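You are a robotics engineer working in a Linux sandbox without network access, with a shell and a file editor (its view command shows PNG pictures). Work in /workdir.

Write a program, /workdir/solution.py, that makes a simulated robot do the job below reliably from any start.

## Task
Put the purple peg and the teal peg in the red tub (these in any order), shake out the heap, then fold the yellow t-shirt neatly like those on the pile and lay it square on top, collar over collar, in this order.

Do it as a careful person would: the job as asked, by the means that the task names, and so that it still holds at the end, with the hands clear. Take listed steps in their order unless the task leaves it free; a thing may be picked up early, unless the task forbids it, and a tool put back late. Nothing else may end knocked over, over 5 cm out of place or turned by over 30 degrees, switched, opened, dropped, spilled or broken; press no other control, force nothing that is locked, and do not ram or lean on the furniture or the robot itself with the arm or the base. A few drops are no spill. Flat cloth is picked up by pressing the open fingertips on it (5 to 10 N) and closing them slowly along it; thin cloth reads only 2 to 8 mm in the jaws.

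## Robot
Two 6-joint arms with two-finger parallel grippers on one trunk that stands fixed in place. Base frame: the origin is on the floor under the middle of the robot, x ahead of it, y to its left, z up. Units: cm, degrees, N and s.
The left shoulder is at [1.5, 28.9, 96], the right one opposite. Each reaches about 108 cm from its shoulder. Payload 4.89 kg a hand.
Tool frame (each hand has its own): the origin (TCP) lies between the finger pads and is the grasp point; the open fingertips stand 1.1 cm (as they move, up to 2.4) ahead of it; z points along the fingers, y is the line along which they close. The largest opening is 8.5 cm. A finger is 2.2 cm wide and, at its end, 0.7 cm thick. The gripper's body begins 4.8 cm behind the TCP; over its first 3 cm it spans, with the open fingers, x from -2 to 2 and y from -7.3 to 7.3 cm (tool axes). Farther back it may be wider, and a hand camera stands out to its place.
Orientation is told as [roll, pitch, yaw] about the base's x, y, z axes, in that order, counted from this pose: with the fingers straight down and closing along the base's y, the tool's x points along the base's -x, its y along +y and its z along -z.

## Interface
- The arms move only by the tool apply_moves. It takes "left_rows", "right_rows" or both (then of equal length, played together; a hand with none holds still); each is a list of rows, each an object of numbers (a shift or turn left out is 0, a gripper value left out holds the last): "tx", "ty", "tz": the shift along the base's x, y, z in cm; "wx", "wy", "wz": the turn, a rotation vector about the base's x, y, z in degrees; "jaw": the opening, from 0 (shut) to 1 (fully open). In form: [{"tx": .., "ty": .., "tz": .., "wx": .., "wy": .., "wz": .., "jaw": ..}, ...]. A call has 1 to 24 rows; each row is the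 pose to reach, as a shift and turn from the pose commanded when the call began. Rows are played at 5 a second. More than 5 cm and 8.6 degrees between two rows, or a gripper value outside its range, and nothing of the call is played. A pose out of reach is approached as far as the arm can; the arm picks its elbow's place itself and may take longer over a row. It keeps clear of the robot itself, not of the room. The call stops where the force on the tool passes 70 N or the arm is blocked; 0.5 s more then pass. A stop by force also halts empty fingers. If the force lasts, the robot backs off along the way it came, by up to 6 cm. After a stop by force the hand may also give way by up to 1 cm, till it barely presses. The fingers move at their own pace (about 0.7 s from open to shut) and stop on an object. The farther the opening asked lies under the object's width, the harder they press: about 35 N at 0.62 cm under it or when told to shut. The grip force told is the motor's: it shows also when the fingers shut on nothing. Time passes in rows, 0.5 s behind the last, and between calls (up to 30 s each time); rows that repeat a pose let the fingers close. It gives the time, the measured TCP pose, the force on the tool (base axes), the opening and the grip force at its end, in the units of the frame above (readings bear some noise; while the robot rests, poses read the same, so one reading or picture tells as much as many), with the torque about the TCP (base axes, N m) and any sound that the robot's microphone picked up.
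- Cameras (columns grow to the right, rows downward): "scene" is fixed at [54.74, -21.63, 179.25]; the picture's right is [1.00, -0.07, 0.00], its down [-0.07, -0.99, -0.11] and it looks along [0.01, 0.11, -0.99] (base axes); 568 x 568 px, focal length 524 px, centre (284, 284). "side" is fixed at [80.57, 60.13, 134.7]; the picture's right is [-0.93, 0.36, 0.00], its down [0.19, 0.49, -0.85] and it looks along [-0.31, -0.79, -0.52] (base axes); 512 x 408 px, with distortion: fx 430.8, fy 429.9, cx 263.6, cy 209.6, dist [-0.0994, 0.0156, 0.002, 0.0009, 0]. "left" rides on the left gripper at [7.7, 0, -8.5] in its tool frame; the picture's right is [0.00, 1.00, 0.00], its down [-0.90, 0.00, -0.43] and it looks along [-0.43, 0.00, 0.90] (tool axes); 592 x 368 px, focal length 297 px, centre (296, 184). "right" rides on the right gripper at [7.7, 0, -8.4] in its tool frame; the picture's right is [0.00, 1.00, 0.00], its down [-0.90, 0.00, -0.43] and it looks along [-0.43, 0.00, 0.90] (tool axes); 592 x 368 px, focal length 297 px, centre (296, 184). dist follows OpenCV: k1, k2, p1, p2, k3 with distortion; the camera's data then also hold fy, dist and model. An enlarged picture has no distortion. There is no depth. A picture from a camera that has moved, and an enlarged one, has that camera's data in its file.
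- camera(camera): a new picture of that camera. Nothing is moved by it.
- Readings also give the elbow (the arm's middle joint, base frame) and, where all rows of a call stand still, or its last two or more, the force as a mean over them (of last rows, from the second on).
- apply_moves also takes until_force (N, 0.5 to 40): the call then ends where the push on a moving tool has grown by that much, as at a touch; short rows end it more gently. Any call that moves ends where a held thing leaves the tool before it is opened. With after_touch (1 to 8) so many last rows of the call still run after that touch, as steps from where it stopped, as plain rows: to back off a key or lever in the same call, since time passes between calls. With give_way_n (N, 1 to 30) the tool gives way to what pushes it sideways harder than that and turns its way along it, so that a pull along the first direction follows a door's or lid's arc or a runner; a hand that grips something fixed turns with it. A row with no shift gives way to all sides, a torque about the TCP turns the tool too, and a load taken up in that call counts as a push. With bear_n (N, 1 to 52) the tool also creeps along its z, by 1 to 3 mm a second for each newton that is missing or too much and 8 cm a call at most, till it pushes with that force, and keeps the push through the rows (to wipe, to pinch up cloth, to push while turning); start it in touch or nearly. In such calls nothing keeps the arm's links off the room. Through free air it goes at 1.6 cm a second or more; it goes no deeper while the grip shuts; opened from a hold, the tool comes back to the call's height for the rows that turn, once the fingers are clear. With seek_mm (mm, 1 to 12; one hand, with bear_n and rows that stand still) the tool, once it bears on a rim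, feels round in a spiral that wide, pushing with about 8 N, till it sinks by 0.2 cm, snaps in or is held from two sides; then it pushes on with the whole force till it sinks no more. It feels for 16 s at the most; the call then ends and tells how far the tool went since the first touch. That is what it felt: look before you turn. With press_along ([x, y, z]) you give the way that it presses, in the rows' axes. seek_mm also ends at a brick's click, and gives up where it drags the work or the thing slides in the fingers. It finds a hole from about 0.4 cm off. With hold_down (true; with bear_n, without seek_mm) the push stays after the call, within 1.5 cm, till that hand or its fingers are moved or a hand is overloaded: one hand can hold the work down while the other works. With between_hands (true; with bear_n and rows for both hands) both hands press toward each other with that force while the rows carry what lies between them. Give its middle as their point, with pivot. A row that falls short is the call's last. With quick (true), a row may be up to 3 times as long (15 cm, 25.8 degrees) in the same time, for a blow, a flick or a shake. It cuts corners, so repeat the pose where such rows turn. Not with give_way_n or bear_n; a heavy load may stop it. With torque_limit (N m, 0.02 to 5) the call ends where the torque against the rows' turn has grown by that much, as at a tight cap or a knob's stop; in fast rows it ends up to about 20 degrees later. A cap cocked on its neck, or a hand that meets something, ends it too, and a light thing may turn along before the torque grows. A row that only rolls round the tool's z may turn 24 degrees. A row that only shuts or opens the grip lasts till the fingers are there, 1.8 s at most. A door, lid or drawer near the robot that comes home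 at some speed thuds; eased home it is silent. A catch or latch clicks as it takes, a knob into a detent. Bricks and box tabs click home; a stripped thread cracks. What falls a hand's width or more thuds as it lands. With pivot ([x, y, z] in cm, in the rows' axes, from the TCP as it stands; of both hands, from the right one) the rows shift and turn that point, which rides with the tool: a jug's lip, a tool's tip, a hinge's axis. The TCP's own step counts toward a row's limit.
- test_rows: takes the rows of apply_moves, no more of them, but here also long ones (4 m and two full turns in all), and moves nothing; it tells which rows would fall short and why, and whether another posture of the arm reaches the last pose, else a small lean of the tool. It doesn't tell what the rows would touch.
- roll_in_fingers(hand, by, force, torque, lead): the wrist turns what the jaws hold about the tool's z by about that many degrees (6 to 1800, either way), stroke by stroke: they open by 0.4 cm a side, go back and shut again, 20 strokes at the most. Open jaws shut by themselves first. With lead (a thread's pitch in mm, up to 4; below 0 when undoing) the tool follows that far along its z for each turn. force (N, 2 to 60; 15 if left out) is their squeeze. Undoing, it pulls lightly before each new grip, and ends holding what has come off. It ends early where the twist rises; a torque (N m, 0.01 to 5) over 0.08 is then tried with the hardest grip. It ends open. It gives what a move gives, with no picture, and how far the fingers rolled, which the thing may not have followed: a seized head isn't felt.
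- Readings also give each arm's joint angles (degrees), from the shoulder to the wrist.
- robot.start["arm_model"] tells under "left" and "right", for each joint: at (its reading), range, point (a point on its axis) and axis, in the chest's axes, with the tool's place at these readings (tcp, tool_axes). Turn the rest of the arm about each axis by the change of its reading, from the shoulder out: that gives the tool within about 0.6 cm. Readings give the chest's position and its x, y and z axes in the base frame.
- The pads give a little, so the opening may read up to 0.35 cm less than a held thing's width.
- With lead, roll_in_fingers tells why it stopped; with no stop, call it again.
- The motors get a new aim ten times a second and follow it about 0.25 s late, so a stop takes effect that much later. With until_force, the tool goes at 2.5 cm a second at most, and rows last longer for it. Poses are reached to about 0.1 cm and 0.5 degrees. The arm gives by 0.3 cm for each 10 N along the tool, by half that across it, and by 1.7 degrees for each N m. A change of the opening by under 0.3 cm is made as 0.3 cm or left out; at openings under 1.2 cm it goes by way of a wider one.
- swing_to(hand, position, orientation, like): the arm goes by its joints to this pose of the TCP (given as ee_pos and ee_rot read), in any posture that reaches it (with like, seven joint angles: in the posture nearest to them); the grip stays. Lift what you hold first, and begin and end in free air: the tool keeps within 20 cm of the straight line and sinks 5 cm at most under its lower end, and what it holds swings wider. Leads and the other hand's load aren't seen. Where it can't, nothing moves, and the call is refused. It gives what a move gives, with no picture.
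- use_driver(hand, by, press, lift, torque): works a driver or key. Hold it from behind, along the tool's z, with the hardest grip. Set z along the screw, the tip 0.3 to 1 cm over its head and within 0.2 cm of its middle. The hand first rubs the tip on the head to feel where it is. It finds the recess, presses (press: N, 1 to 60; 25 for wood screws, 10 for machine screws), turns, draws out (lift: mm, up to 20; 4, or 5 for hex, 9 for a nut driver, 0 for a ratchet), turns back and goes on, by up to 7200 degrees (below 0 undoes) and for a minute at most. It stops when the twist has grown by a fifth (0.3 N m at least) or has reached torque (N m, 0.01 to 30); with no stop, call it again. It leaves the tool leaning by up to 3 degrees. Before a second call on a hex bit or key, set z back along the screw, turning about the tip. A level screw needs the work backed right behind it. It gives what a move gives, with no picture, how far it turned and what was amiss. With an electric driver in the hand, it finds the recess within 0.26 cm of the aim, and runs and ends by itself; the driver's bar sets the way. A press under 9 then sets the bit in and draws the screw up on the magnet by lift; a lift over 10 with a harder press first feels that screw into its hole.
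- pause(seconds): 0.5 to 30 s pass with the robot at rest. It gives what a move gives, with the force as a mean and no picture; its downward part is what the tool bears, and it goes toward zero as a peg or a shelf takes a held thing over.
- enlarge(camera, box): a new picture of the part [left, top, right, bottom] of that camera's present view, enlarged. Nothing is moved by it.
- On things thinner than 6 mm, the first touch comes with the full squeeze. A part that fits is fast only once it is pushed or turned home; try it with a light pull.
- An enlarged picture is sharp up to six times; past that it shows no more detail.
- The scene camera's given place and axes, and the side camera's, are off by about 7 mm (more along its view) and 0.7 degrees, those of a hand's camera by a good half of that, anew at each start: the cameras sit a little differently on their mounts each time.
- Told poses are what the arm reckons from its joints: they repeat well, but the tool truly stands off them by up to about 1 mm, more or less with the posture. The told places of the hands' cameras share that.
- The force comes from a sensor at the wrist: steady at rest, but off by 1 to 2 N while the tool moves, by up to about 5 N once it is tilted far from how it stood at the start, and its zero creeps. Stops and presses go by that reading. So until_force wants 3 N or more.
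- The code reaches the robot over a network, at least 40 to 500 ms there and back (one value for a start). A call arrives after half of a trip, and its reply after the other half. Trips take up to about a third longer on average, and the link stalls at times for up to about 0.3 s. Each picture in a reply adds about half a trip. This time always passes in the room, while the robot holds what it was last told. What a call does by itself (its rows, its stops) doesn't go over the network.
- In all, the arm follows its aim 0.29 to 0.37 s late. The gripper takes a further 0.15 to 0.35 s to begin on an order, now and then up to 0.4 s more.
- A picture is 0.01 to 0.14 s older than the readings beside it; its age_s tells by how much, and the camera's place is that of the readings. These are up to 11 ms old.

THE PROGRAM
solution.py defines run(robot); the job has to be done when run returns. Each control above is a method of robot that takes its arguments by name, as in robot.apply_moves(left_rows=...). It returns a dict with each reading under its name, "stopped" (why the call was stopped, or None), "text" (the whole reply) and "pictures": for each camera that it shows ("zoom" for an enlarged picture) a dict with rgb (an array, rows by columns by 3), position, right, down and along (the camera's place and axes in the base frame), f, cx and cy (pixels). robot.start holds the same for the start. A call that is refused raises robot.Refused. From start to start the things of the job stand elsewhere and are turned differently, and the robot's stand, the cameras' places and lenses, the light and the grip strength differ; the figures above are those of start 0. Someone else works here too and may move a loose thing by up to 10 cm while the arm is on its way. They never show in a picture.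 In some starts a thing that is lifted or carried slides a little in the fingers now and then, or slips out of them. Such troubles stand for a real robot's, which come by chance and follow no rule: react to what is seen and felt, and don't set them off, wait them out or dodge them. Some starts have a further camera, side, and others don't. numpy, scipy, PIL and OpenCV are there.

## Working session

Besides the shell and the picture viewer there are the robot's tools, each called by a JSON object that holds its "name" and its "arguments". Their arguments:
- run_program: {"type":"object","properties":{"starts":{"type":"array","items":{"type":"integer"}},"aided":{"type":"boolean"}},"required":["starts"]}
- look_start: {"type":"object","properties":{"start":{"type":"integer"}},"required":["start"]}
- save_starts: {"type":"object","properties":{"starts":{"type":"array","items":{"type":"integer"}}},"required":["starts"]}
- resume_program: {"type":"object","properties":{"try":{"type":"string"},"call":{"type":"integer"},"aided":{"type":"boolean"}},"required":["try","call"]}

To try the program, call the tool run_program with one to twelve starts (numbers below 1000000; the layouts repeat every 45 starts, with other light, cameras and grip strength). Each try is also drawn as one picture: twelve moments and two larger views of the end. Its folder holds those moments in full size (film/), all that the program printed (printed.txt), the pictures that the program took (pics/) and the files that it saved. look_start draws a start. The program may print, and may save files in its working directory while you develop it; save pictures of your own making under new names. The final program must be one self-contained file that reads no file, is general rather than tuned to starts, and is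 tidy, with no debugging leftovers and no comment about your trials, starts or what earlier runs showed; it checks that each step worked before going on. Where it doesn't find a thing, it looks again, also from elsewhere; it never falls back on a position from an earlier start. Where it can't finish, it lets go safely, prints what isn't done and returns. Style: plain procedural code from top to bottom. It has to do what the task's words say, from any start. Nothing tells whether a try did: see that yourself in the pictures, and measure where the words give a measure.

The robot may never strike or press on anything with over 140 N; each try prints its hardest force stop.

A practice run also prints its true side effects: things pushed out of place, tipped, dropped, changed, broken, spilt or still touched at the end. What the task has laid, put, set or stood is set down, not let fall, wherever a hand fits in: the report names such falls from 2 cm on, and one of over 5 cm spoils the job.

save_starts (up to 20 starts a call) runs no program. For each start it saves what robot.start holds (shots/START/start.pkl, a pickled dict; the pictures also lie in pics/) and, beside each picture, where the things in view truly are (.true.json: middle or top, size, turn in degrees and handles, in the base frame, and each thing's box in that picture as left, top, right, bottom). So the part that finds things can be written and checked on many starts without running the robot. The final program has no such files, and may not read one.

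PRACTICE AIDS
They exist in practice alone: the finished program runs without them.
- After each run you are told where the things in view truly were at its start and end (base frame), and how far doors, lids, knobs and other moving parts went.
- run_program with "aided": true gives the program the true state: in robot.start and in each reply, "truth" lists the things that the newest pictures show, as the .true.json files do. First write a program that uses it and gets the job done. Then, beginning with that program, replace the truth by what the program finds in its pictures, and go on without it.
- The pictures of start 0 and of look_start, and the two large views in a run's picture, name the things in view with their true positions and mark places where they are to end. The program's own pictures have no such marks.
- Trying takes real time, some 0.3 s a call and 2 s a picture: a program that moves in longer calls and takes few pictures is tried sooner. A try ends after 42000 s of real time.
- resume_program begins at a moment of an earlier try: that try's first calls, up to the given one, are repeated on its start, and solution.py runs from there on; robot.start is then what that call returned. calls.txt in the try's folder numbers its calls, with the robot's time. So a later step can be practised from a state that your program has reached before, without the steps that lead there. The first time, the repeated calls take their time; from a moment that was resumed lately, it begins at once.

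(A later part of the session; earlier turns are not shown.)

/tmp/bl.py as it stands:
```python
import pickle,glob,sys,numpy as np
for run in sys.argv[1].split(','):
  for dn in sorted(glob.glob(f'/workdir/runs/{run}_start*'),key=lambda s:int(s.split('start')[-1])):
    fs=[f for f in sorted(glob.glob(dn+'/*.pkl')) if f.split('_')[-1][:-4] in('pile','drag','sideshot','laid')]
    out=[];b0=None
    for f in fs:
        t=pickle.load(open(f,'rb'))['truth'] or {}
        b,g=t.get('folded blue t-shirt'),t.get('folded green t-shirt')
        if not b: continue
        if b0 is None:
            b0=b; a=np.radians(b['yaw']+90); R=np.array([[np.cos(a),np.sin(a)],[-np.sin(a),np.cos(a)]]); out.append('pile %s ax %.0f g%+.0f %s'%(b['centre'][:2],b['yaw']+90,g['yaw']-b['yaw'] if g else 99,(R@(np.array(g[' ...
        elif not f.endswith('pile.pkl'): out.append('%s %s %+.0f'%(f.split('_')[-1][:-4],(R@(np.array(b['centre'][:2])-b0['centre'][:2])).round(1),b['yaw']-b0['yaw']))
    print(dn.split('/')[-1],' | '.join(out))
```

```bash
cd /workdir; python3 score.py 015,016; python3 /tmp/bl.py 015,016; cat /tmp/cal2.py; cat /tmp/rim.py; cat lib.py
```

```text
20 -
015 21   19.5x23.6 f+0.7 c-0.0 l+1.3 r-0.8 fill0.86 own 19.2x23.3 a-0 fill 0.86 out 1.4 neck [11.  -0.7] (0.1, 3.8) seen pile off [-0.5  0.2] 1.8
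015 22   21.2x25.5 f+3.8 c-1.2 l+0.9 r+1.5 fill0.78 own 21.0x25.2 a-1 fill 0.79 out 1.6 neck [ 9.8 -7.5] (0.0, 4.2) seen pile off [-1.5 -0.1] 0.7
015 23   22.0x25.2 f+1.1 c+1.2 l+1.7 r+1.4 fill0.84 own 21.6x25.0 a+1 fill 0.84 out 1.4 neck [12.4 -0.8] (-0.5, 4.0) seen pile off [-0.8 -0.3] 0.9
015 24   21.1x24.8 f+0.5 c+1.3 l-2.2 r+4.4 fill0.82 own 21.3x23.2 a-7 fill 0.84 out 1.7 neck [12.  -4.8] (-0.4, 4.0) seen pile off [-0.5 -0.7] 0.4
015 25   22.0x24.3 f+0.3 c+1.2 l+2.0 r+1.1 fill0.80 own 21.4x24.1 a+4 fill 0.81 out 1.7 neck [11.7 -0.3] (0.1, 4.5) seen pile off [-0.6 -0.3] 0.5
015 229  21.6x20.9 f-2.4 c+0.4 l+2.2 r+0.5 fill0.84 own 20.5x21.3 a-2 fill 0.84 out 1.4 neck [ 9.9 -2.5] (0.6, 5.6) seen pile off [-0.1  0.1] 0.5
015 230  20.0x23.3 f-1.7 c+2.0 l-0.5 r+1.6 fill0.88 own 19.7x23.0 a-0 fill 0.88 out 1.4 neck [13.2 -1.2] (-1.8, 3.9) seen pile off [ 0.1 -0.3] 1.1
015 233  21.6x23.1 f-0.8 c+0.9 l+2.5 r+0.3 fill0.82 own 21.2x23.0 a+2 fill 0.82 out 1.7 neck [11.4  3.7] (0.0, 4.4) seen pile off [-0.6 -0.2] 0.2
015 236  22.2x25.6 f+1.9 c+0.8 l+3.3 r-0.0 fill0.74 own 20.5x24.9 a+8 fill 0.81 out 1.9 neck [10.7  5. ] (0.1, 4.3) seen pile off [-0.6 -0.7] -0.2
015 238  23.5x23.8 f+0.0 c+0.9 l+2.8 r+1.8 fill0.86 own 23.3x23.6 a+1 fill 0.86 out 1.7 neck [12.6 -1.1] (-1.4, 3.5) seen pile off [-0.8 -0. ] 1.2
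015 239  19.8x25.4 f+0.6 c+1.9 l-0.7 r+1.5 fill0.74 own 19.4x24.5 a-5 fill 0.76 out 1.5 neck [11.6 -2.9] (0.3, 4.7) seen pile off [-0.3  0.1] 0.9
016 270  22.0x24.7 f-1.3 c+3.1 l-0.6 r+3.6 fill0.68 own 20.2x21.3 a-18 fill 0.84 out 2.3 neck [11.5 -4.3] (-0.9, 3.4) seen pile off [-0.1  0. ] 0.4
016 273  18.1x21.4 f-0.0 c-1.5 l-1.3 r+0.5 fill0.81 own 18.5x20.2 a-6 fill 0.82 out 1.4 neck [ 9.5 -2.4] (-1.9, 3.8) seen pile off [-0.6 -0.3] 0.9
274 -
016 278  20.2x23.4 f-2.1 c+2.7 l-1.2 r+2.5 fill0.81 own 20.0x22.0 a-7 fill 0.86 out 1.6 neck [12.2 -3.4] (0.2, 4.1) seen pile off [-0.   0.1] 0.3
280 -
281 -
016 283  20.1x22.8 f-1.4 c+1.3 l-0.4 r+1.6 fill0.82 own 20.0x21.9 a-8 fill 0.83 out 1.6 neck [12.2  0.5] (-1.7, 3.7) seen pile off [-0.4 -0.4] 0.7
016 284  19.3x23.7 f+0.9 c-0.1 l-3.4 r+3.8 fill0.75 own 18.8x21.1 a-14 fill 0.85 out 1.9 neck [10.9 -5.1] (-1.4, 3.8) seen pile off [-0.7 -0.3] 1.2
016 290  17.3x21.9 f-2.0 c+1.0 l-3.6 r+1.9 fill0.81 own 16.6x21.2 a-3 fill 0.85 out 1.4 neck [11.8 -3.7] (-1.6, 3.8) seen pile off [-0.  -0.3] 1.2
016 292  17.7x23.8 f-1.2 c+2.2 l-1.6 r+0.4 fill0.78 own 17.1x21.9 a-9 fill 0.86 out 1.9 neck [12.  -1.7] (-1.9, 4.3) seen pile off [-0.1 -0.4] 0.6
016 294  20.2x23.9 f-0.3 c+1.3 l+0.4 r+0.9 fill0.86 own 19.3x23.7 a+3 fill 0.88 out 1.6 neck [11.9  1. ] (-1.7, 3.7) seen pile off [-0.4 -0.6] 0.5
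016 295  20.4x24.0 f-0.2 c+1.4 l+0.2 r+1.3 fill0.83 own 20.2x23.3 a-2 fill 0.85 out 2.0 neck [11.2 -0.2] (-1.1, 3.8) seen pile off [-0.7 -0.3] 0.6
015_start20 pile [96.0, -42.0] ax 48 g-2 [1.2 0.6] | drag [0. 0.] +0 | drag [0. 0.] +0 | drag [0. 0.] +0 | drag [0. 0.] +0 | drag [0. 0.] +0
015_start21 pile [101.2, -37.6] ax 65 g-2 [1.  0.6] | drag [0. 0.] +0 | drag [0. 0.] +0 | drag [0. 0.] +0 | drag [0. 0.] +0 | drag [0. 0.] +0 | laid [0. 0.] +0
015_start22 pile [97.7, -47.2] ax 26 g-3 [0.8 0.6] | drag [ 0.1 -0. ] +0 | drag [ 0.1 -0. ] +0 | drag [0. 0.] +0 | drag [0. 0.] +0 | drag [0. 0.] +0 | laid [-0.2 -0.2] -1
015_start23 pile [99.3, -53.9] ax 52 g-3 [1.3 0.8] | drag [0. 0.] +0 | drag [0. 0.] +0 | drag [0. 0.] +0 | drag [0. 0.] +0 | drag [0. 0.] +0 | laid [0. 0.] -1
015_start24 pile [107.5, -47.1] ax 53 g-3 [1.3 0.9] | drag [0. 0.] +0 | drag [0. 0.] +0 | drag [0. 0.] +0 | drag [0. 0.] +0 | drag [0. 0.] +0 | laid [-0.1 -0.1] +0
015_start25 pile [108.2, -35.9] ax 47 g-3 [1.  0.4] | drag [0. 0.] +0 | drag [0. 0.] +0 | drag [0. 0.] +0 | drag [0. 0.] +0 | drag [0. 0.] +0 | laid [0. 0.] +0
015_start229 pile [99.0, -55.6] ax 33 g-3 [0.9 0.1] | drag [0. 0.] +0 | drag [0. 0.] +0 | drag [0. 0.] +0 | drag [0. 0.] +0 | drag [0. 0.] +0 | laid [0. 0.] +0
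015_start230 pile [103.8, -46.7] ax 49 g-3 [1.2 0.6] | drag [0. 0.] +0 | drag [0. 0.] +0 | drag [-0.4 -0.3] -2 | drag [-0.4 -0.3] -2 | drag [-0.4 -0.3] -2 | laid [-0.4 -0.3] -2
015_start233 pile [98.6, -46.5] ax 47 g-3 [1.  0.4] | drag [0. 0.] +0 | drag [0. 0.] +0 | drag [0. 0.] +0 | drag [0. 0.] +0 | drag [0. 0.] +0 | laid [0. 0.] -1
015_start236 pile [109.9, -31.9] ax 36 g-3 [ 1.  -0.1] | drag [0. 0.] +0 | drag [0. 0.] +0 | drag [0. 0.] +0 | drag [0. 0.] +0 | drag [0. 0.] +0 | laid [0. 0.] +0
015_start238 pile [99.4, -43.0] ax 38 g-3 [ 1.  -0.2] | drag [0. 0.] +0 | drag [0. 0.] +0 | drag [-0.9 -0.7] -4 | drag [-0.9 -0.7] -4 | drag [-0.9 -0.7] -4 | laid [-0.9 -0.7] -4
015_start239 pile [102.7, -44.1] ax 23 g-2 [0.7 0.7] | drag [0. 0.] +0 | drag [0. 0.] +0 | drag [0. 0.] +0 | drag [0. 0.] +0 | drag [0. 0.] +0 | laid [0. 0.] +0
016_start270 pile [101.1, -43.8] ax 53 g-3 [1.3 0.7] | drag [0. 0.] +0 | sideshot [0. 0.] +0 | laid [-0.6 -0.2] -3
016_start273 pile [108.3, -49.7] ax 36 g-2 [ 1.  -0.3] | drag [ 0.  -0.1] +0 | sideshot [ 0.  -0.1] +0 | laid [-5.9 -3.1] -27
016_start274 pile [99.0, -55.6] ax 33 g-3 [0.9 0.1]
016_start278 pile [98.6, -46.5] ax 47 g-3 [1.  0.4] | drag [0. 0.] +0 | sideshot [0. 0.] +0 | laid [-1.7 -0.8] -13
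016_start280 pile [110.0, -31.4] ax 57 g-2 [1.2 1. ] | drag [0. 0.] +0 | sideshot [0. 0.] +0
016_start281 pile [109.9, -31.9] ax 36 g-3 [ 1.  -0.1] | drag [0. 0.] +0 | sideshot [0. 0.] +0
016_start283 pile [99.4, -43.0] ax 38 g-3 [ 1.  -0.2] | drag [0. 0.] +0 | sideshot [0. 0.] +0 | laid [-2.7 -0.5] -4
016_start284 pile [102.7, -44.1] ax 23 g-2 [0.7 0.7] | drag [0. 0.] +0 | sideshot [0. 0.] +0 | laid [-0.7 -0.3] -6
016_start290 pile [96.0, -42.0] ax 48 g-2 [1.2 0.6] | drag [0. 0.] +0 | sideshot [0. 0.] +0 | laid [-2.2 -0.4] -14
016_start292 pile [97.7, -47.2] ax 26 g-3 [0.8 0.6] | drag [ 0.1 -0.2] -3 | sideshot [ 0.1 -0.2] -3 | laid [ 0.1 -0.2] -3
016_start294 pile [107.5, -47.1] ax 53 g-3 [1.3 0.9] | drag [-0.2 -0.2] -1 | sideshot [-0.2 -0.2] -1 | laid [-1.6 -0.7] -2
016_start295 pile [108.2, -35.9] ax 47 g-3 [1.  0.4] | drag [0. 0.] +0 | sideshot [0. 0.] +0 | laid [-1.5 -0.9] -8
import re,glob,sys,pickle,numpy as np
np.set_printoptions(precision=2,suppress=True,linewidth=200)
exec(open('/workdir/lib.py').read())
np.set_printoptions(precision=2,suppress=True,linewidth=200)
def arr(s): return np.array([float(x) for x in s.split()])
rows=[]
for dn in sorted(glob.glob(f'/workdir/runs/016_start*')):
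    L=open(dn+'/log.txt').read()
    if 'TRUTH laid' not in L: continue
    b=pickle.load(open(sorted(glob.glob(dn+'/*_pile.pkl'))[0],'rb'))['truth']['folded blue t-shirt']
    c,ax=np.array(b['centre'][:2]),heading(b['yaw']+90); R=axes_of(ax)
    B=re.findall(r'\nbundle \{origin:\[(.*?)\] axis:<(.*?)> width:(\S+) length:(\S+) middle:\[(.*?)\]',L)[-1]
    TB=re.findall(r'TRUTH bundle \{centre:\[(.*?)\].*?neck:\[(.*?)\]',L)[-1]
    TL=re.findall(r'TRUTH laid \{centre:\[(.*?)\].*?neck:\[(.*?)\]',L)[-1]
    D=re.findall(r'\ndrag \[(.*?)\] \[(.*?)\] held \[(.*?)\] bearing (\S+) stop \[(.*?)\] (\S+) (\S+) (\S+)',L)[-1]
    E=re.findall(r'DRAG \[(.*?)\] error (\S+) swerve (\S+)',L)[-1]
    P=re.findall(r'\npile \{origin:\[(.*?)\] axis:<(.*?)>',L)[-1]
    bax=float(B[1]); held=arr(D[2])[:2]; goal=arr(D[1]); stop=arr(D[4])
    Rb=axes_of(heading(bax)); c0,n0=[Rb@(arr(t)[:2]-held) for t in TB]; c1,n1=[R@(arr(t)[:2]-goal) for t in TL]
    miss=bax+float(D[6])-float(P[1])
    d,ps=load(sorted(glob.glob(dn+'/*_drag.pkl'))[0]); pts=cells(find_shirt(ps,1.0)[0]); tr=heading(bax+float(D[5]))
    al=pts@tr; seen=angle_of(pts[al>np.percentile(al,99.5)-11].mean(0)-stop)
    ref=angle_of(arr(B[4])+(float(B[3])/2-5.5)*heading(bax)-held)+float(D[5]); e=wrap(seen-ref)
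    y=(angle_of(c1)-angle_of(c0)+angle_of(n1)-angle_of(n0))/2
    print(dn[-3:],'e %.1f'%e,'sw',E[2],'miss %.1f'%miss,'y %.1f'%y)
    if dn[-3:]!='273': rows.append([1,e,float(E[2]),miss,y])
rows=np.array(rows); w=np.linalg.lstsq(rows[:,:4],rows[:,4],rcond=None)[0]; print(w,(rows[:,4]-rows[:,:4]@w).round(1))
import re,glob,sys,pickle,numpy as np
exec(open('/workdir/lib.py').read())
from ortho import sheet
ims=[]
for run in sys.argv[1].split(','):
 for dn in sorted(glob.glob(f'/workdir/runs/{run}_start*')):
  h=sorted(glob.glob(dn+'/*_heap.pkl'))
  if not h: continue
  d,ps=load(dn+'/01_survey.pkl'); d2,p2=load(h[0]); b=(d2['truth'] or {}).get('small washing basket')
  if not b: continue
  map_table(ps+p2); old=state['elbow room']
  hi=[from_above(p,8.5) for p in ps+p2]
  free=np.any([blurred(coloured(v,'wood')|coloured(v,'yellow'),0.4)>0.5 for v in hi],0)
  c,ax=np.array(b['centre'][:2]),heading(b['yaw'])
  new=distance_from(np.any(patches(~free&(old<4),40),0))
  # true rim, corner radius 2.5, on the side that faces the work
  q=abs((MAP-c)@axes_of(ax).T)-[11.5,7]; true=np.linalg.norm(np.maximum(q,0),axis=-1)-2.5
  ring=(true>3)&(true<5)&state['top']&((MAP-c)@heading(-70)>3)
  print(dn[-9:],b['centre'][:2],b['yaw'],'old %+.1f %+.1f %+.1f'%tuple(np.percentile((old-true)[ring],(0,50,100))),'new %+.1f %+.1f %+.1f'%tuple(np.percentile((new-true)[ring],(0,50,100))),'n',len(patches(old==0,10)))
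  im=np.full(old.shape+(3,),255,'u1'); im[~state['top']]=200; im[old==0,0]=100; im[new==0,1]=120; im[abs(true)<0.15]=0
  im=np.rot90(im[60:330,80:560]).copy(); cv2.putText(im,dn[-3:],(3,12),0,.45,(200,0,200)); ims.append(cv2.resize(im,None,fx=.7,fy=.7,interpolation=cv2.INTER_AREA))
sheet(ims,9)
import os,glob,pickle,numpy as np,cv2
os.makedirs('/tmp/mk/y_start0',exist_ok=True); os.chdir('/tmp/mk/y_start0'); exec(open('/workdir/solution.py').read()); os.chdir('/workdir')
note=lambda *a:None
def load(f):
    d=pickle.load(open(f,'rb')); ps=[]
    for c,p,w in d['pics']:
        p=dict(p); p['tint']=tints(p['rgb'])
        if w is not None:
            rows,columns=np.indices(p['rgb'].shape[:2]); p['tint'][((rows-p['cy'])/p['f']>0.13)&(abs(columns-p['cx'])/p['f']>(w/2-1)/10.8)]=np.nan
        ps.append(p)
    state['table']=d['table']; return d,ps
def last(run,n,tag): return sorted(glob.glob(f'/workdir/runs/{run}_start{n}/*_{tag}.pkl'))[-1]
def setup(run,n): d,ps=load(last(run,n,'survey')); map_table(ps); return d,ps
```

View /workdir/pics/m.png

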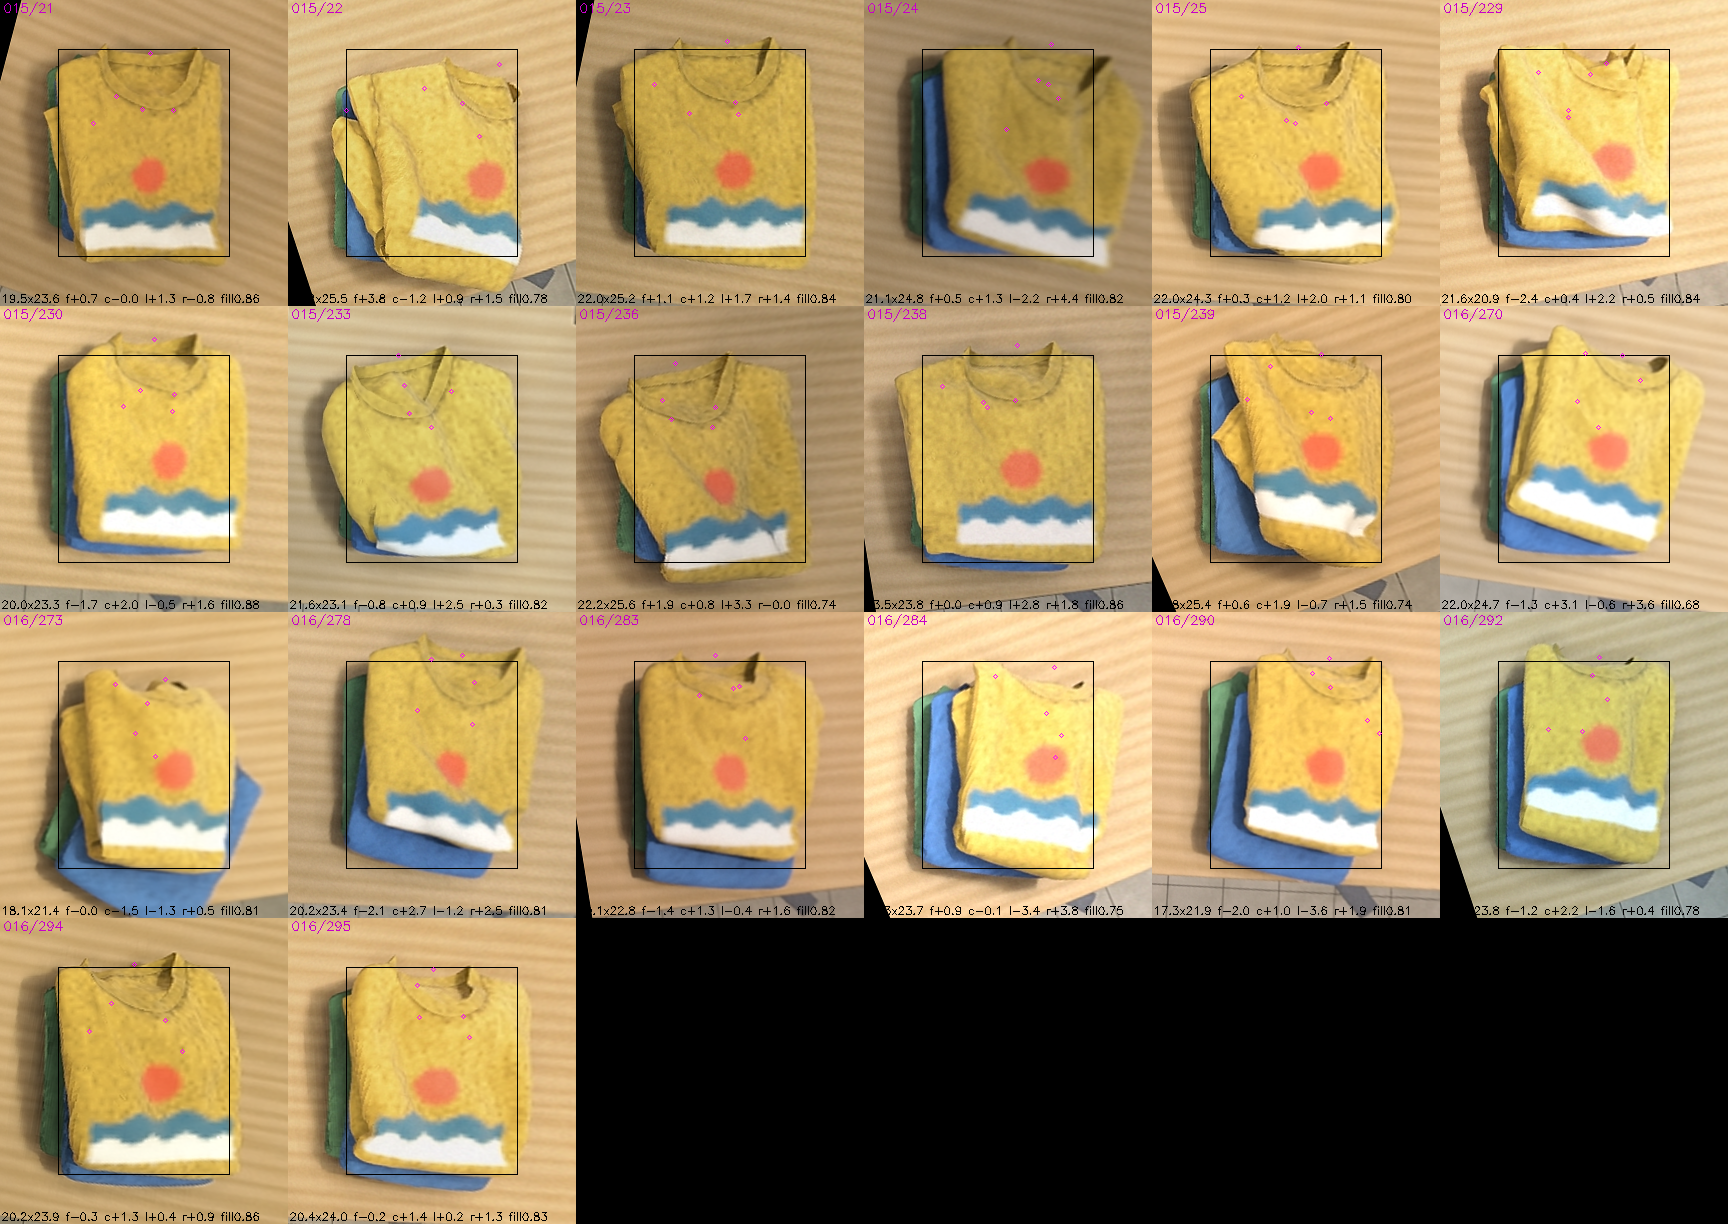

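```bash
cd /workdir; diff bak/p_015/1_head.py bak/p_016/1_head.py; diff bak/p_015/5_cloth.py bak/p_016/5_cloth.py; cat src/v15.py; cat sub.py; cat view.py; cat /tmp/bl.py; cat /tmp/stg.py
```

```text
62,63c62,63
< WIDTH_MARGIN = 0.2
< TAPER = 2.0
---
> WIDTH_MARGIN = -0.1
> TAPER = 1.5
68c68,75
< DRAG_LIFT = 10.0
---
> CORNER_PITCH = 32.0
> DRAG_PITCH = 16.0
> DRAG_REACH = 107.0
> DRAG_CENTRE = 2.5
> LOOK_DISTANCE = 17.0
> SWERVE_GAIN = 0.0
> SWERVE_ZERO = 0.0
> DRAG_LIFT = 7.0
69a77,78
> PILE_ROUNDING = 0.7
> TOLERANCE = 2.5
3c3
< def pinch(places, across, opening, turn, follows, height, steps):
---
> def pinch(places, across, opening, turn, follows, height, steps, lean=(0, 0)):
12c12
<     poses = choose({hand: pitched(place, yaws[hand] or [square], opening) for hand, place in places.items()})
---
>     poses = choose({hand: pitched(place, yaws[hand] or [square], opening, lean) for hand, place in places.items()})
27c27
< def pinch_edge(grips, across, turn=0.0, opening=EDGE_OPENING, height=0.0):
---
> def pinch_edge(grips, across, turn=0.0, opening=EDGE_OPENING, height=0.0, lean=(0, 0)):
31c31
<           {hand: EDGE_FOLLOW * opening / 2 * inward[hand] for hand in grips}, height, 4)
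---
>           {hand: EDGE_FOLLOW * opening / 2 * inward[hand] for hand in grips}, height, 4, lean)
202c202
<     face_up = print_area(shirt, views, ("teal", "white")) > 1.5 * print_area(shirt, views, ("red",)) + 3
---
>     face_up = print_area(shirt, views, ("red",)) < print_area(shirt, views, ("teal", "white")) + 1
311,318c311,318
<     """Folds both sides in, to the width of the pile. Returns the shirt's cells afterwards."""
<     width = state["pile"]["width"] + WIDTH_MARGIN
<     axis, left = frame["axis"], left_of(frame["axis"])
<     line = frame["origin"] + (width / 2 - TAPER) * left
<     shirt = fold_side(shirt, frame, "left", line, unit(left - (TAPER + COLLAR_SHIFT) / frame["length"] * axis), 1)
<     edge, left = edge_line(cells(shirt), left, frame["origin"] + 3 * axis, frame["origin"] + (frame["length"] - 5) * axis)
<     note("first edge", (edge - frame["origin"]) @ left_of(axis), angle_of(left), width)  #dev
<     return fold_side(shirt, frame, "right", edge - (width - TAPER) * left, -unit(left + 2 * TAPER / frame["length"] * axis), 2)
---
>     """Folds both sides in, to the width of the pile, and the hem a little narrower so that it will not show.
>     Returns the shirt's cells afterwards."""
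>     for layers, hand in enumerate(HANDS, 1):
>         outward = SIDE[hand] * left_of(frame["axis"])
>         line = frame["origin"] + ((state["pile"]["width"] + WIDTH_MARGIN) / 2 - TAPER) * outward
>         flare = (TAPER + SIDE[hand] * COLLAR_SHIFT) / frame["length"]
>         shirt = fold_side(shirt, frame, hand, line, unit(outward - flare * frame["axis"]), layers)
>     return shirt
406c406
<     swings from the first heading to the last. Returns its places and the cloth's heading at each."""
---
>     swings from the first heading to the last. Returns its places and how far the cloth has turned at each."""
416c416
<             paths.append(within_reach("right", near + share * (far - near) + trail * unit(far - near)))
---
>             paths.append(within_reach("right", near + share * (far - near) + trail * unit(far - near), DRAG_REACH))
426c426,445
<     return paths[best, 2::2], np.degrees(np.unwrap(np.arctan2(headings[best, :, 1], headings[best, :, 0])))[2::2]
---
>     return paths[best, 2::2], wrap(angle_of(headings[best, 2::2].T) - angle_of(first))
> 
> 
> def collar_bearing(shirt, axis):
>     """The direction from the right hand to the middle of the folded shirt's collar end."""
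>     along, across = axes_of(axis) @ (cells(shirt) - state["right"][:2]).T
>     across = across[along > along.max() - 7]
>     return angle_of(axis) + angle_of([along.max() - 2, (across.min() + across.max()) / 2])
> 
> 
> def drag(places, yaws, goal):
>     """Draws the pinched corner through the places: high enough to clear the pile's edge, and down to the goal."""
>     pile, wishes = state["pile"], []
>     for place, yaw in zip(places, yaws):
>         outside = (abs(axes_of(pile["axis"]) @ (place - pile["middle"])) - [pile["length"] / 2, pile["width"] / 2]).max()
>         height = min(np.interp(outside, (6, 9 + DRAG_LIFT), (pile["height"] + DRAG_LIFT, 5)),
>                      pile["height"] + 1.6 + DRAG_DESCENT * np.linalg.norm(goal - place))
>         wishes.append({"right": pose(place, height, yaw, (DRAG_PITCH, 12) @ axes_of(heading(yaw)))})
>     move(*with_leans(wishes), pace=3.0)
>     check_grip(["right"])
430c449,451
<     """Pinches the right corner of the last fold and draws the shirt by it, flat, up onto the pile."""
---
>     """Pinches the right corner of the last fold and draws the shirt by it up onto the pile. The hand pinches
>     with a lean, so that righting it raises the other corner too. Near the end the left hand looks how the
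>     shirt trails, and the rest of the way is bent to set it straight."""
435c456
<         corner = axes_of(axis) @ (grip - folded["middle"]) + [FOLD_OPENING - EDGE_CLEARANCE - 0.3, 0]
---
>         corner = axes_of(axis) @ (grip - folded["middle"]) + [FOLD_OPENING - EDGE_CLEARANCE - 0.3, -0.5]
440,456c461,480
<     pinch_edge({"right": grip}, axis, wrap(angle_of(pile["axis"]) - angle_of(axis)), FOLD_OPENING, 0.15)
<     held = state["right"]
<     first, last = [unit(corner) @ axes_of(each) for each in (axis, pile["axis"])]
<     trail = (corner @ corner + DRAG_SPREAD ** 2) / np.linalg.norm(corner)
<     note("drag", corner, goal, trail)  #dev
<     wishes = [{"right": shifted(held, up=1.5)}]
<     for place, angle in zip(*drag_path(held[:2], first, goal, last, trail)):
<         outside = (abs(axes_of(pile["axis"]) @ (place - pile["middle"])) - [pile["length"] / 2, pile["width"] / 2]).max()
<         height = min(np.interp(outside, (6, 9 + DRAG_LIFT), (pile["height"] + DRAG_LIFT, 5)),
<                      pile["height"] + 1.6 + DRAG_DESCENT * np.linalg.norm(goal - place))
<         wishes.append({"right": pose(place, height, held[3] + wrap(angle - angle_of(first)), -15 * heading(angle))})
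<     goals = with_leans(wishes)
<     note("goals", goals[12], goals[18], goals[-1])  #dev
<     goals = drag_shots(goals)  #dev
<     move(*goals, pace=3.0)
<     drag_shot(0)  #dev
<     check_grip(["right"])
---
>     pinch_edge({"right": grip}, axis, wrap(angle_of(pile["axis"]) - angle_of(axis)), FOLD_OPENING, 0.15,
>                -CORNER_PITCH * left_of(axis))
>     held, bearing = state["right"], collar_bearing(shirt, axis)
>     lever = corner - [DRAG_CENTRE, 0]
>     first, last = [unit(lever) @ axes_of(each) for each in (axis, pile["axis"])]
>     places, turns = drag_path(held[:2], first, goal, last, (lever @ lever + DRAG_SPREAD ** 2) / np.linalg.norm(lever))
>     to_go = np.linalg.norm(places - goal, axis=1)
>     stop = max(abs(to_go - LOOK_DISTANCE).argmin(), 1)
>     note("drag", corner, goal, "held", held, "bearing", bearing, "stop", places[stop], turns[stop], turns[-1], to_go[stop])  #dev
>     drag([held[:2], *places[:stop + 1]], [held[3], *held[3] + turns[:stop + 1]], goal)
> 
>     trailing = heading(angle_of(axis) + turns[stop])
>     travel(choose({"left": viewpoints(places[stop] + 15 * heading(bearing + turns[stop]), 42, -55)}))
>     error = wrap(collar_bearing(find_shirt([photograph("left")], 1.5)[0], trailing) - bearing - turns[stop])
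>     swerve = np.clip(SWERVE_GAIN * (SWERVE_ZERO - error), -4, 5)
>     swerve += SWERVE_ADD  #dev
>     note("DRAG", state["right"], "error", error, "swerve", swerve); snap("drag", n=1); side_shot()  #dev
>     bend = np.interp(to_go / to_go[stop], (0, 0.35, 0.7, 1), (0, 1, 1, 0))[:, None] * swerve * left_of(-last)
>     drag(within_reach("right", places + bend, DRAG_REACH)[stop + 1:], held[3] + turns[stop + 1:], goal)
>     note("END", state["right"])  #dev
460c484,485
< def see_stacked():
---
> def check_stack():
>     """Compares the edges of the laid shirt with those of the pile."""
463,465c488,492
<     laid = measure_shirt(shirt, pile["axis"])
<     note("laid", laid, "off", axes_of(pile["axis"]) @ (laid["middle"] - pile["middle"])); snap("laid", shirt)  #dev
<     return laid
---
>     points = (cells(shirt) - pile["middle"]) @ axes_of(pile["axis"]).T
>     beyond = abs(np.percentile(points, (0.2, 99.8), axis=0)) - [pile["length"] / 2, pile["width"] / 2] - PILE_ROUNDING
>     note("laid", measure_shirt(shirt, pile["axis"]), "beyond", beyond.ravel()); snap("laid", shirt)  #dev
>     if abs(beyond).max() > TOLERANCE:
>         raise GiveUp("an edge of the shirt lies %.1f cm off the pile's" % abs(beyond).max())
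472c499
<     see_stacked()
---
>     check_stack()
480c507
<     left_to_do = ["put the pegs in the tub", "shake out the heap", "fold the t-shirt", "lay it on the pile"]
---
>     left_to_do = ["put the pegs in the tub", "shake out the heap", "fold the t-shirt", "lay it square on the pile"]
495,496c522,523
<     except (Mishap, GiveUp, robot.Refused) as trouble:
<         note("TROUBLE", trouble); fixed_shots("trouble")  #dev
---
>     except (Mishap, GiveUp, robot.Refused, ValueError, IndexError) as trouble:
>         note("TROUBLE", trouble, __import__("traceback").format_exc()); fixed_shots("trouble")  #dev
VARIANTS = {n: dict(DRAG_LIFT=l, DRAG_DESCENT=d, FORCE_REDO=int(n in (229, 239))) for n, l, d in [
    (229, 8., 1.6), (230, 8., .8), (233, 10., 1.6), (238, 10., .8), (239, 12., 1.6), (236, 12., .8),
    (20, 8., .8), (21, 10., 1.6), (22, 12., .8), (23, 8., 1.6), (24, 10., .8), (25, 12., 1.6)]}
def sub(f,a,b):
    p='/workdir/src/p/'+f; s=open(p).read(); assert s.count(a)==1,(f,a,s.count(a)); open(p,'w').write(s.replace(a,b))
"""view.py cols px/cm half tag[,tag] run start[,start] [cam index]: top views of the snapshots"""
import pickle,sys,glob,cv2,numpy as np
from ortho import ortho,sheet
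def top(f,s,half,k=-1,c=None,z=None):
    d=pickle.load(open(f,'rb')); t=(d['truth'] or {}).get('yellow t-shirt'); tag=f.split('_')[-1][:-4]
    m=None if d['mask'] is None else np.unpackbits(d['mask']).reshape(480,600)
    if tag in('laid','pile'): c=d['pile']['middle']; z=79.5 if tag=='laid' else 78
    if c is None: c=np.argwhere(m).mean(0)/4+[20,-85] if m is not None else t['centre'][:2]
    c=np.round(c); x0,y1=c[0]-half,c[1]+half
    im=ortho(d['pics'][k][1],x0,c[0]+half,c[1]-half,y1,s,z or 74.6).copy(); px=lambda q:(int((q[0]-x0)*s),int((y1-q[1])*s))
    for x in range(int(np.ceil(x0/10)*10),int(c[0]+half),10):
        cv2.putText(im,str(x),(int((x-x0)*s)-8,10),0,.33,(0,0,255))
        for y in range(int(np.floor(y1/10)*10),int(c[1]-half),-10):
            cv2.circle(im,px((x,y)),1,(0,0,255),-1); cv2.putText(im,str(y),(0,int((y1-y)*s)+4),0,.33,(0,0,255))
    if t:
        for q in list(t['own_corners'])+[t['neck']]: cv2.circle(im,px(q),2,(255,0,255),1)
    cv2.putText(im,f.split('start')[-1][:-4],(3,im.shape[0]-5),0,.42,(200,0,200))
    return im
def files(tags,run,starts): return [f for n in starts.split(',') for f in sorted(glob.glob(f'/workdir/runs/{run}_start{n}/*.pkl')) if f.split('_')[-1][:-4] in tags.split(',')]
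if __name__=='__main__':
    cols,s,half,tags,run,starts=sys.argv[1:7]; k=int(sys.argv[7]) if len(sys.argv)>7 else -1
    if half=='raw':
        ims=[]
        for f in files(tags,run,starts):
            ps=pickle.load(open(f,'rb'))['pics']
            for c,p,_ in (ps if len(sys.argv)<8 else [ps[k]]):
                im=cv2.resize(p['rgb'],None,fx=float(s),fy=float(s),interpolation=cv2.INTER_AREA); cv2.putText(im,f.split('start')[-1][:-4]+' '+c,(3,12),0,.42,(255,0,255)); ims.append(im)
        sheet(ims,int(cols))
    else: sheet([top(f,float(s),float(half),k) for f in files(tags,run,starts)],int(cols))
import pickle,glob,sys,numpy as np
for run in sys.argv[1].split(','):
  for dn in sorted(glob.glob(f'/workdir/runs/{run}_start*'),key=lambda s:int(s.split('start')[-1])):
    fs=[f for f in sorted(glob.glob(dn+'/*.pkl')) if f.split('_')[-1][:-4] in('pile','drag','sideshot','laid')]
    out=[];b0=None
    for f in fs:
        t=pickle.load(open(f,'rb'))['truth'] or {}
        b,g=t.get('folded blue t-shirt'),t.get('folded green t-shirt')
        if not b: continue
        if b0 is None:
            b0=b; a=np.radians(b['yaw']+90); R=np.array([[np.cos(a),np.sin(a)],[-np.sin(a),np.cos(a)]]); out.append('pile %s ax %.0f g%+.0f %s'%(b['centre'][:2],b['yaw']+90,g['yaw']-b['yaw'] if g else 99,(R@(np.array(g['centre'][:2])-b['centre'][:2])).round(1) if g else ''))
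        elif not f.endswith('pile.pkl'): out.append('%s %s %+.0f'%(f.split('_')[-1][:-4],(R@(np.array(b['centre'][:2])-b0['centre'][:2])).round(1),b['yaw']-b0['yaw']))
    print(dn.split('/')[-1],' | '.join(out))
exec(open('/workdir/lib.py').read())
import re,sys
from ortho import sheet
def frame_view(p,c,ax,z,s,hw,hl):
    v,u=np.indices((int(2*hl*s),int(2*hw*s))); W=c+((hl-v/s)[...,None]*ax+(hw-u/s)[...,None]*left_of(ax))
    r=np.dstack([W,np.full(u.shape,z)])-p['position']; d=r@p['along']
    return cv2.remap(p['rgb'],(p['cx']+p['f']*(r@p['right'])/d).astype('f4'),(p['cy']+p['f']*(r@p['down'])/d).astype('f4'),cv2.INTER_CUBIC)
vec=lambda s:np.array(s.split(),float)
def fr(l): return vec(re.search(r'middle:\[([^\]]*)\]',l).group(1)),heading(float(re.search(r'axis:<([^>]*)>',l).group(1))),float(re.search(r'width:(\S+)',l).group(1)),float(re.search(r'length:(\S+)',l).group(1))
if __name__=='__main__':
  ims=[]
  for n in sys.argv[2].split(','):
    d=f'/workdir/runs/{sys.argv[1]}_start{n}'; L=open(d+'/log.txt').read().split('\n'); row=[]
    c,ax,w,l=fr([x for x in L if x.startswith('frame')][-1]); G=lambda t:sorted(glob.glob(d+f'/*_{t}.pkl'))
    P=lambda f,k=-1:pickle.load(open(f,'rb'))['pics'][k][1]
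    row.append(frame_view(P(G('lay2')[-1]),c,ax,74.6,5.5,24,24))
    for f in (G('side')[0],G('side')[-1]):
        im=frame_view(P(f),c,ax,75.2,5.5,16,24).copy(); cv2.line(im,(88,0),(88,264),(0,0,0)); row.append(im)
    for f,x in zip(G('bundle'),[x for x in L if x.startswith('bundle')]):
        c,ax,w,l=fr(x); im=frame_view(P(f),c,ax,75.5,8.25,14,16).copy(); cv2.rectangle(im,(int(115.5-w*4.125),int(132-l*4.125)),(int(115.5+w*4.125),int(132+l*4.125)),(0,0,0)); row.append(im)
    im=np.hstack(row[:5]); cv2.putText(im,n,(3,12),0,.45,(200,0,200)); ims.append(im)
  sheet(ims,2)
```

```bash
cd /workdir; grep -v '^  \.' runs/016_start294/log.txt | cut -c1-260 | tail -42; grep '^  \.' runs/016_start294/log.txt | tail -32 | cut -c1-250
```

```text
tub {middle:[49.8 -0.1] axis:<162.6> length:15.78 width:9.515}
pegs [True True]
collar detail 0.0162 0.0058
pile {origin:[101.  -56.6] axis:<53.6> width:17.96 length:21.68 middle:[107.4 -47.9] sides:[9.202 9.159] area:379.9 height:4}
collar detail 0.0163 0.0053
pile felt {origin:[101.2 -56.7] axis:<53.5> width:18.17 length:21.76 middle:[107.6 -48. ] sides:[9.401 9.265] area:387.3 height:3.567}
TRUTH heap {centre:[81.8 -5.8 77.2] top_z:85.1 own_corners:[[87 0.1 74.1] [82.5 -5.6 74.1] [71.3 -2.4 74.1] [91.1 -7.4 74.1]] lies_open:0.21 neck:[74.2 -10.2 74.5]}
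site 0.9763 [ 76. -22.] 90
ends {left:[72.9 -4.1] right:[90.3 -7.4]}
TRUTH lay1 {centre:[77 -15.6 75.1] top_z:78.1 own_corners:[[88.3 3.7 74.6] [62.3 -1.9 74.2] [55.8 -22.1 74.2] [95.7 -22.7 76]] lies_open:0.59 neck:[77.8 -12.2 74.4]}
print 4.688 0 8.625 28.69
site 0.4433 [62. -9.] 0
hem [[62.1 -1.2] [89.5  3.2]] True
swing {left:[ 98.    5.4 119.  -90.   40.  -20.    0. ] right:[ 98.  -23.4 119.  -90.   35.    0.    0. ]} {left:[ 64.7   4.9  75.3 -90.   30.    0.    0. ] right:[ 64.7 -22.9  75.3 -90.   25.    0.    0. ]} [0 0]
frame {origin:[62.5 -7.8] axis:<-0.7> width:30.41 length:42.42 middle:[83.7 -8.1] sides:[24.21 22.8] area:1406}
TRUTH lay2 {centre:[84 -7.6 74.5] top_z:76.9 own_corners:[[64 -22.7 76.3] [65.1 5.5 75.2] [94.8 15.4 74.4] [93.9 -28.6 74.3]] lies_open:0.91 neck:[104.1 -7.4 74.2]}
widths [30.8 30.  30.3 30.3 30.5 30.8 31. ]
side left {left:[93.9 15.9] right:[65.1  7.1]} [62.6 -0.3] <93.3>
TRUTH side {centre:[84 -10.5 74.7] top_z:77.3 own_corners:[[63.8 -22.5 76.2] [66.4 -6.5 75.6] [95.8 -12.3 75.5] [93.7 -28.5 74.3]] lies_open:0.68 neck:[103.9 -7.3 74.2]}
side left {} [62.6 -0.3] <93.3>
side right {left:[ 64.7 -23. ] right:[ 93.2 -30.6]} [ 62.4 -15.3] <-90.7>
TRUTH side {centre:[83.9 -7.4 74.9] top_z:77.3 own_corners:[[63.1 -8.5 75.8] [66.2 -5.9 75.6] [95.6 -12.3 75.5] [93.2 -2.2 75.8]] lies_open:0.48 neck:[103.9 -7.4 74.2]}
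side right {} [ 62.4 -15.3] <-90.7>
strip {origin:[60.3 -8.6] axis:<2.1> width:15.64 length:44.11 middle:[82.3 -7.8] sides:[8.399 9.413] area:710.5}
nearer 5.928
bundle {origin:[77.5 -7.1] axis:<-1.2> width:17.32 length:21.56 middle:[88.3 -7.3] sides:[8.817 8.804] area:370.2}
TRUTH bundle {centre:[87.1 -6.9 75.4] top_z:78.2 own_corners:[[96.6 -9 74.7] [93.2 -3.8 75.9] [90.9 -12.1 75.2] [88.9 -1.6 75.1]] lies_open:0.26 neck:[99.3 -7.2 74.2]}
site 0.6495 [ 82. -14.] 125
flip -53.81 {left:[  72.8   10.8   99.6 -145.    -8.6    7.3    0. ] right:[61.9  3.1 99.6 35.  -8.6 12.3  0. ]} {left:[  85.8   -7.7   75.6 -145.     6.4   -2.7    0. ] right:[ 74.8 -15.4  75.6  35.   -8.6  12.3   0. ]}
collar detail 0.0174 0.0058
pile {origin:[101.2 -56.6] axis:<53.5> width:18.15 length:21.82 middle:[107.7 -47.8] sides:[9.342 9.223] area:387 height:3.567}
bundle {origin:[ 83.7 -15.7] axis:<123.4> width:17.62 length:23.33 middle:[77.2 -5.9] sides:[8.961 9.48] area:401.5}
TRUTH bundle {centre:[77.9 -7.3 75.9] top_z:79 own_corners:[[72.8 -3.3 75] [79.2 -2.6 74.2] [71.5 -6 76.1] [81.6 -3.4 76.3]] lies_open:0.25 neck:[70.9 4.1 74.2]}
inset 2.3
path miss 3.007 slant 37.86 33.07 reach 107
drag [-8.6 -6.7] [107.6 -59.2] held [87.8 -9.8 74.7 33.4 26.7 17.6  0. ] bearing 143.2 stop [113.  -43.4] -39.75 -66.85 16.64
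DRAG [113.  -43.4  84.6  -6.4  47.2  10.2   0. ] error -12.39 swerve 3
TRUTH drag {centre:[109.9 -33.6 78] top_z:85 own_corners:[[110.1 -27 74.9] [114.2 -32.1 74.2] [107.1 -27.6 76.2] [115.3 -34.2 77.2]] lies_open:0.25 neck:[115.3 -22 74.2]}
TRUTH sideshot {centre:[109.9 -33.6 78] top_z:85.1 own_corners:[[110.1 -27 74.9] [114.2 -32.1 74.2] [107.1 -27.6 76.2] [115.3 -34.2 77.2]] lies_open:0.25 neck:[115.3 -22 74.2]}
END [107.6 -59.2  79.2 -33.4  30.    1.2   0. ]
laid {origin:[101.9 -56.3] axis:<56.9> width:18.74 length:22.88 middle:[108.1 -46.7] sides:[9.605 9.571] area:407.8} beyond [-1.1 -0.6  0.8  0.3]
TRUTH laid {centre:[107 -46.8 79.7] top_z:81.9 own_corners:[[109.1 -38.9 79.7] [112.8 -44 78.7] [105.3 -39.9 80.5] [112.2 -47.9 80.4]] lies_open:0.27 neck:[113.8 -37 76.5]}
  . release<carry_over n4  clk 199.1 real 4480 | [ 64.9  -6.1  80.6  -0.7   9.8 -12.1] F[-0.4  0.   0.2] w3.04 | [93.5 -0.2 81.3 -1.  19.9 -7.1] F[-0.6 -1.2 -1.5] w3.04  
  . travel<look n13  clk 202.7 real 4497 | [ 68.7  -2.6 122.4 -33.    7.4  -4.8] F[0.  0.4 0. ] w8.47 | [ 68.7 -22.  122.5  33.1   7.7   4.8] F[ 0.1 -0.9 -0.5] w8.52  
  . travel<pinch n11  clk 206.6 real 4520 | [ 62.1  -3.2  76.3 -87.8   0.2  -8.1] F[0.  0.6 0.2] w4.20 | [ 60.8 -14.1  76.1  92.1  -0.    0.1] F[ 0.  -0.7  0.4] w4.20  
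  . pinch<pinch_edge n3  clk 208.1 real 4560 | [ 62.2  -3.2  74.2 -87.8   0.5  -8.1] F[-0.7 -0.1  6.1] w4.20 | [ 60.9 -14.1  74.   92.1   0.4   0.1] F[-0.3 -0.9  6.2] w4.24  
  . pinch<pinch_edge n5  clk 211.1 real 4674 | [ 63.6  -3.1  74.4 -87.7   0.3  -8. ] F[0.9 0.  5.2] w0.36 | [ 62.4 -14.   74.2  92.1   0.5   0. ] F[-0.2  0.2  4.6] w0.20  
  . fold_hem_up<run n5  clk 213 real 4738 | [ 59.8  -3.2  80.2 -87.7   0.1  -8. ] F[ 0.1 -0.2  0.3] w0.36 | [ 58.5 -14.2  80.   92.1   0.2  -0.1] F[ 0.7 -0.3 -0.5] w0.20  
  . carry_over<fold_hem_up n19  clk 217.9 real 4926 | [ 93.2  -2.   76.8 -87.9  12.7 -10.2] F[0.2 0.  1. ] w0.36 | [ 95.3 -12.8  76.8  92.2   3.   14.8] F[-0.1 -0.8  0.7] w0.20  
  . release<carry_over n1  clk 219.6 real 4996 | [ 93.2  -2.   76.8 -87.9  12.7 -10.2] F[0.1 0.2 0.8] w3.04 | [ 95.3 -12.9  76.8  92.2   3.   14.7] F[ 0.3 -1.   0.8] w3.00  
  . release<carry_over n4  clk 221.3 real 5055 | [ 97.2  -1.8  81.8 -87.9  23.  -10.4] F[ 0.  -0.2  0.4] w3.04 | [ 99.2 -12.7  81.8  92.2  13.2  14.7] F[ 0.3 -1.2  0.2] w3.00  
  . travel<look n10  clk 224.5 real 5073 | [ 75.5   0.1 114.5 -33.1   7.5  -5. ] F[0.8 0.4 0.4] w8.52 | [ 75.5 -15.3 114.4  33.    7.7   4.8] F[ 0.5 -0.5 -0.3] w8.52  
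  . travel<pinch n11  clk 228.4 real 5102 | [ 78.2  -0.5  76.2 -91.4   0.    0.3] F[ 0.5 -0.2  0.8] w5.04 | [ 79.  -13.6  76.1  88.5   0.2   0.1] F[ 0.  -0.7 -0.1] w4.99  
  . pinch<pinch_edge n3  clk 229.9 real 5171 | [ 78.4  -0.5  74.4 -91.3   0.7   0.2] F[ 1.4  0.6 10.7] w5.12 | [ 79.2 -13.6  74.4  88.4   1.    0.2] F[ 1.3 -1.7  9.9] w5.08  
  . pinch<pinch_edge n5  clk 233 real 5362 | [ 80.1  -0.6  74.8 -91.4   0.3  -0.2] F[-0.7 -0.2 12. ] w0.65 | [ 80.8 -13.6  74.8  88.9   0.3   0.4] F[-2.6  0.1 11. ] w0.89  
  . turn_over<persist n21  clk 238.2 real 5615 | [  72.7   10.8   99.6 -145.1   -8.6    7.5] F[-0.9 -0.2  0.3] w0.65 | [61.8  3.1 99.6 34.9 -8.4 12.2] F[0.8 0.2 0.2] w0.79  
  . turn_over<persist n17  clk 242.4 real 5811 | [  85.6   -7.6   75.8 -145.2    6.1   -2.3] F[-1.4  0.7  3.1] w0.65 | [ 74.7 -15.4  75.7  35.   -8.4  12.4] F[0.7 0.8 2.2] w0.79  
  . release<turn_over n1  clk 244.2 real 5891 | [  85.7   -7.7   75.6 -145.2    6.2   -2.4] F[0.2 0.  1.4] w3.52 | [ 74.7 -15.4  75.6  35.   -8.4  12.4] F[ 0.4 -0.2  0.9] w3.52  
  . release<turn_over n4  clk 246 real 5955 | [  87.6  -10.3   80.6 -145.1   11.6   -7.2] F[0.4 0.6 0.1] w3.52 | [ 76.6 -18.   80.6  35.   -8.4  12.4] F[-0.1 -0.5  0.3] w3.52  
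  . travel<pile_pictures n20  clk 251.1 real 5971 | [ 51.9  36.  112.    0.   -0.1  -0.2] F[ 0.3 -0.7  0.6] w3.52 | [ 94.2 -34.4 106.6 -45.3  14.8 -15.1] F[-0.5 -0.5 -1. ] w8.52  
  . travel<pile_pictures n11  clk 254.8 real 5984 | [ 51.9  36.  112.   -0.1  -0.1  -0.2] F[0.  0.  0.4] w3.52 | [ 92.7 -59.9 106.6  38.7  16.6  13. ] F[-0.1 -1.5  0. ] w8.52  
  . travel<look n13  clk 258.8 real 5999 | [ 64.    2.4 114.4 -33.    7.3  -4.7] F[-0.4  0.5  0.9] w8.52 | [ 64.  -12.8 114.4  32.9   7.8   4.7] F[ 0.  -0.7  0.1] w8.52  
  . travel<pinch n8  clk 262.1 real 6013 | [ 51.9  36.  112.    0.1  -0.2  -0.4] F[ 0.1 -0.4  0.8] w8.52 | [ 64.  -12.8 114.4  32.9   7.6   4.9] F[ 0.  -1.   0.2] w8.52  
  . travel<pinch n11  clk 265.4 real 6042 | [ 51.9  36.  112.1   0.   -0.2   0. ] F[0.4 0.1 0.5] w8.52 | [ 88.9 -11.2  76.8  33.3  27.1  17.6] F[ 0.  -1.9  0.8] w5.04  
  . pinch<pinch_edge n3  clk 266.9 real 6098 | [ 51.9  36.  112.1   0.   -0.1   0. ] F[0.4 0.3 0.6] w8.52 | [ 88.9 -11.1  75.1  33.3  27.1  18.1] F[-2.3 -1.4 11.9] w5.12  
  . pinch<pinch_edge n5  clk 273.6 real 6359 | [ 51.9  36.  112.1   0.   -0.1   0. ] F[0.4 0.1 0.6] w8.52 | [88.  -9.9 75.4 33.2 27.5 17.4] F[ 1.2 -4.8 11.6] w0.68  
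  . drag<draw_onto_pile n23  clk 279.1 real 6580 | [ 51.9  36.  112.    0.   -0.2   0. ] F[0.  0.  0.1] w8.52 | [113.  -43.4  84.6  -6.5  47.5   9.9] F[-0.4 -1.6 -1.1] w0.40  
  . travel<draw_onto_pile n12  clk 282.6 real 6751 | [ 88.9   0.6 111.1 -55.   18.7 -26.9] F[ 0.4  0.6 -0.1] w8.52 | [113.  -43.4  84.6  -6.5  47.5   9.9] F[-0.9 -1.7 -1. ] w0.40  
  . side_shot<draw_onto_pile n9  clk 286.6 real 6919 | [ 62.   22.1 100.  -56.9  21.4 -33.5] F[0.  0.2 0.7] w8.52 | [113.  -43.4  84.6  -6.5  47.5   9.8] F[-0.6 -2.1 -1.1] w0.40  
  . drag<draw_onto_pile n11  clk 290.4 real 7055 | [ 62.   22.1 100.  -56.9  21.4 -33.5] F[-0.3  0.1  0.2] w8.52 | [107.6 -59.1  79.5 -33.4  30.1   1.2] F[-0.7  1.4  4. ] w0.40  
  . release<draw_onto_pile n1  clk 293 real 7129 | [ 62.   22.1 100.  -56.9  21.4 -33.5] F[-0.3  0.3  0.1] w8.52 | [107.6 -59.1  79.6 -33.4  30.1   1.3] F[-0.3 -1.7 -0.5] w3.96  
  . release<draw_onto_pile n3  clk 294.4 real 7158 | [ 62.1  22.  100.  -56.9  21.4 -33.5] F[-0.5  0.5 -0.1] w8.52 | [107.3 -61.8  84.2 -33.6  34.7   0.9] F[-0.6 -1.5 -0.7] w3.96  
  . travel<pile_pictures n11  clk 297.7 real 7166 | [ 52.1  36.  112.1   0.1  -0.1  -0.1] F[-0.5  0.   0.4] w8.52 | [ 94.2 -34.3 106.6 -45.3  14.8 -15. ] F[ 0.  -0.8 -1.1] w8.52  
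  . travel<pile_pictures n11  clk 302.1 real 7179 | [ 52.   36.  112.    0.1  -0.2  -0. ] F[ 0.  -0.2  0.7] w8.52 | [ 92.8 -59.8 106.6  38.5  16.7  12.8] F[ 0.2 -1.1  0.1] w8.52  
```

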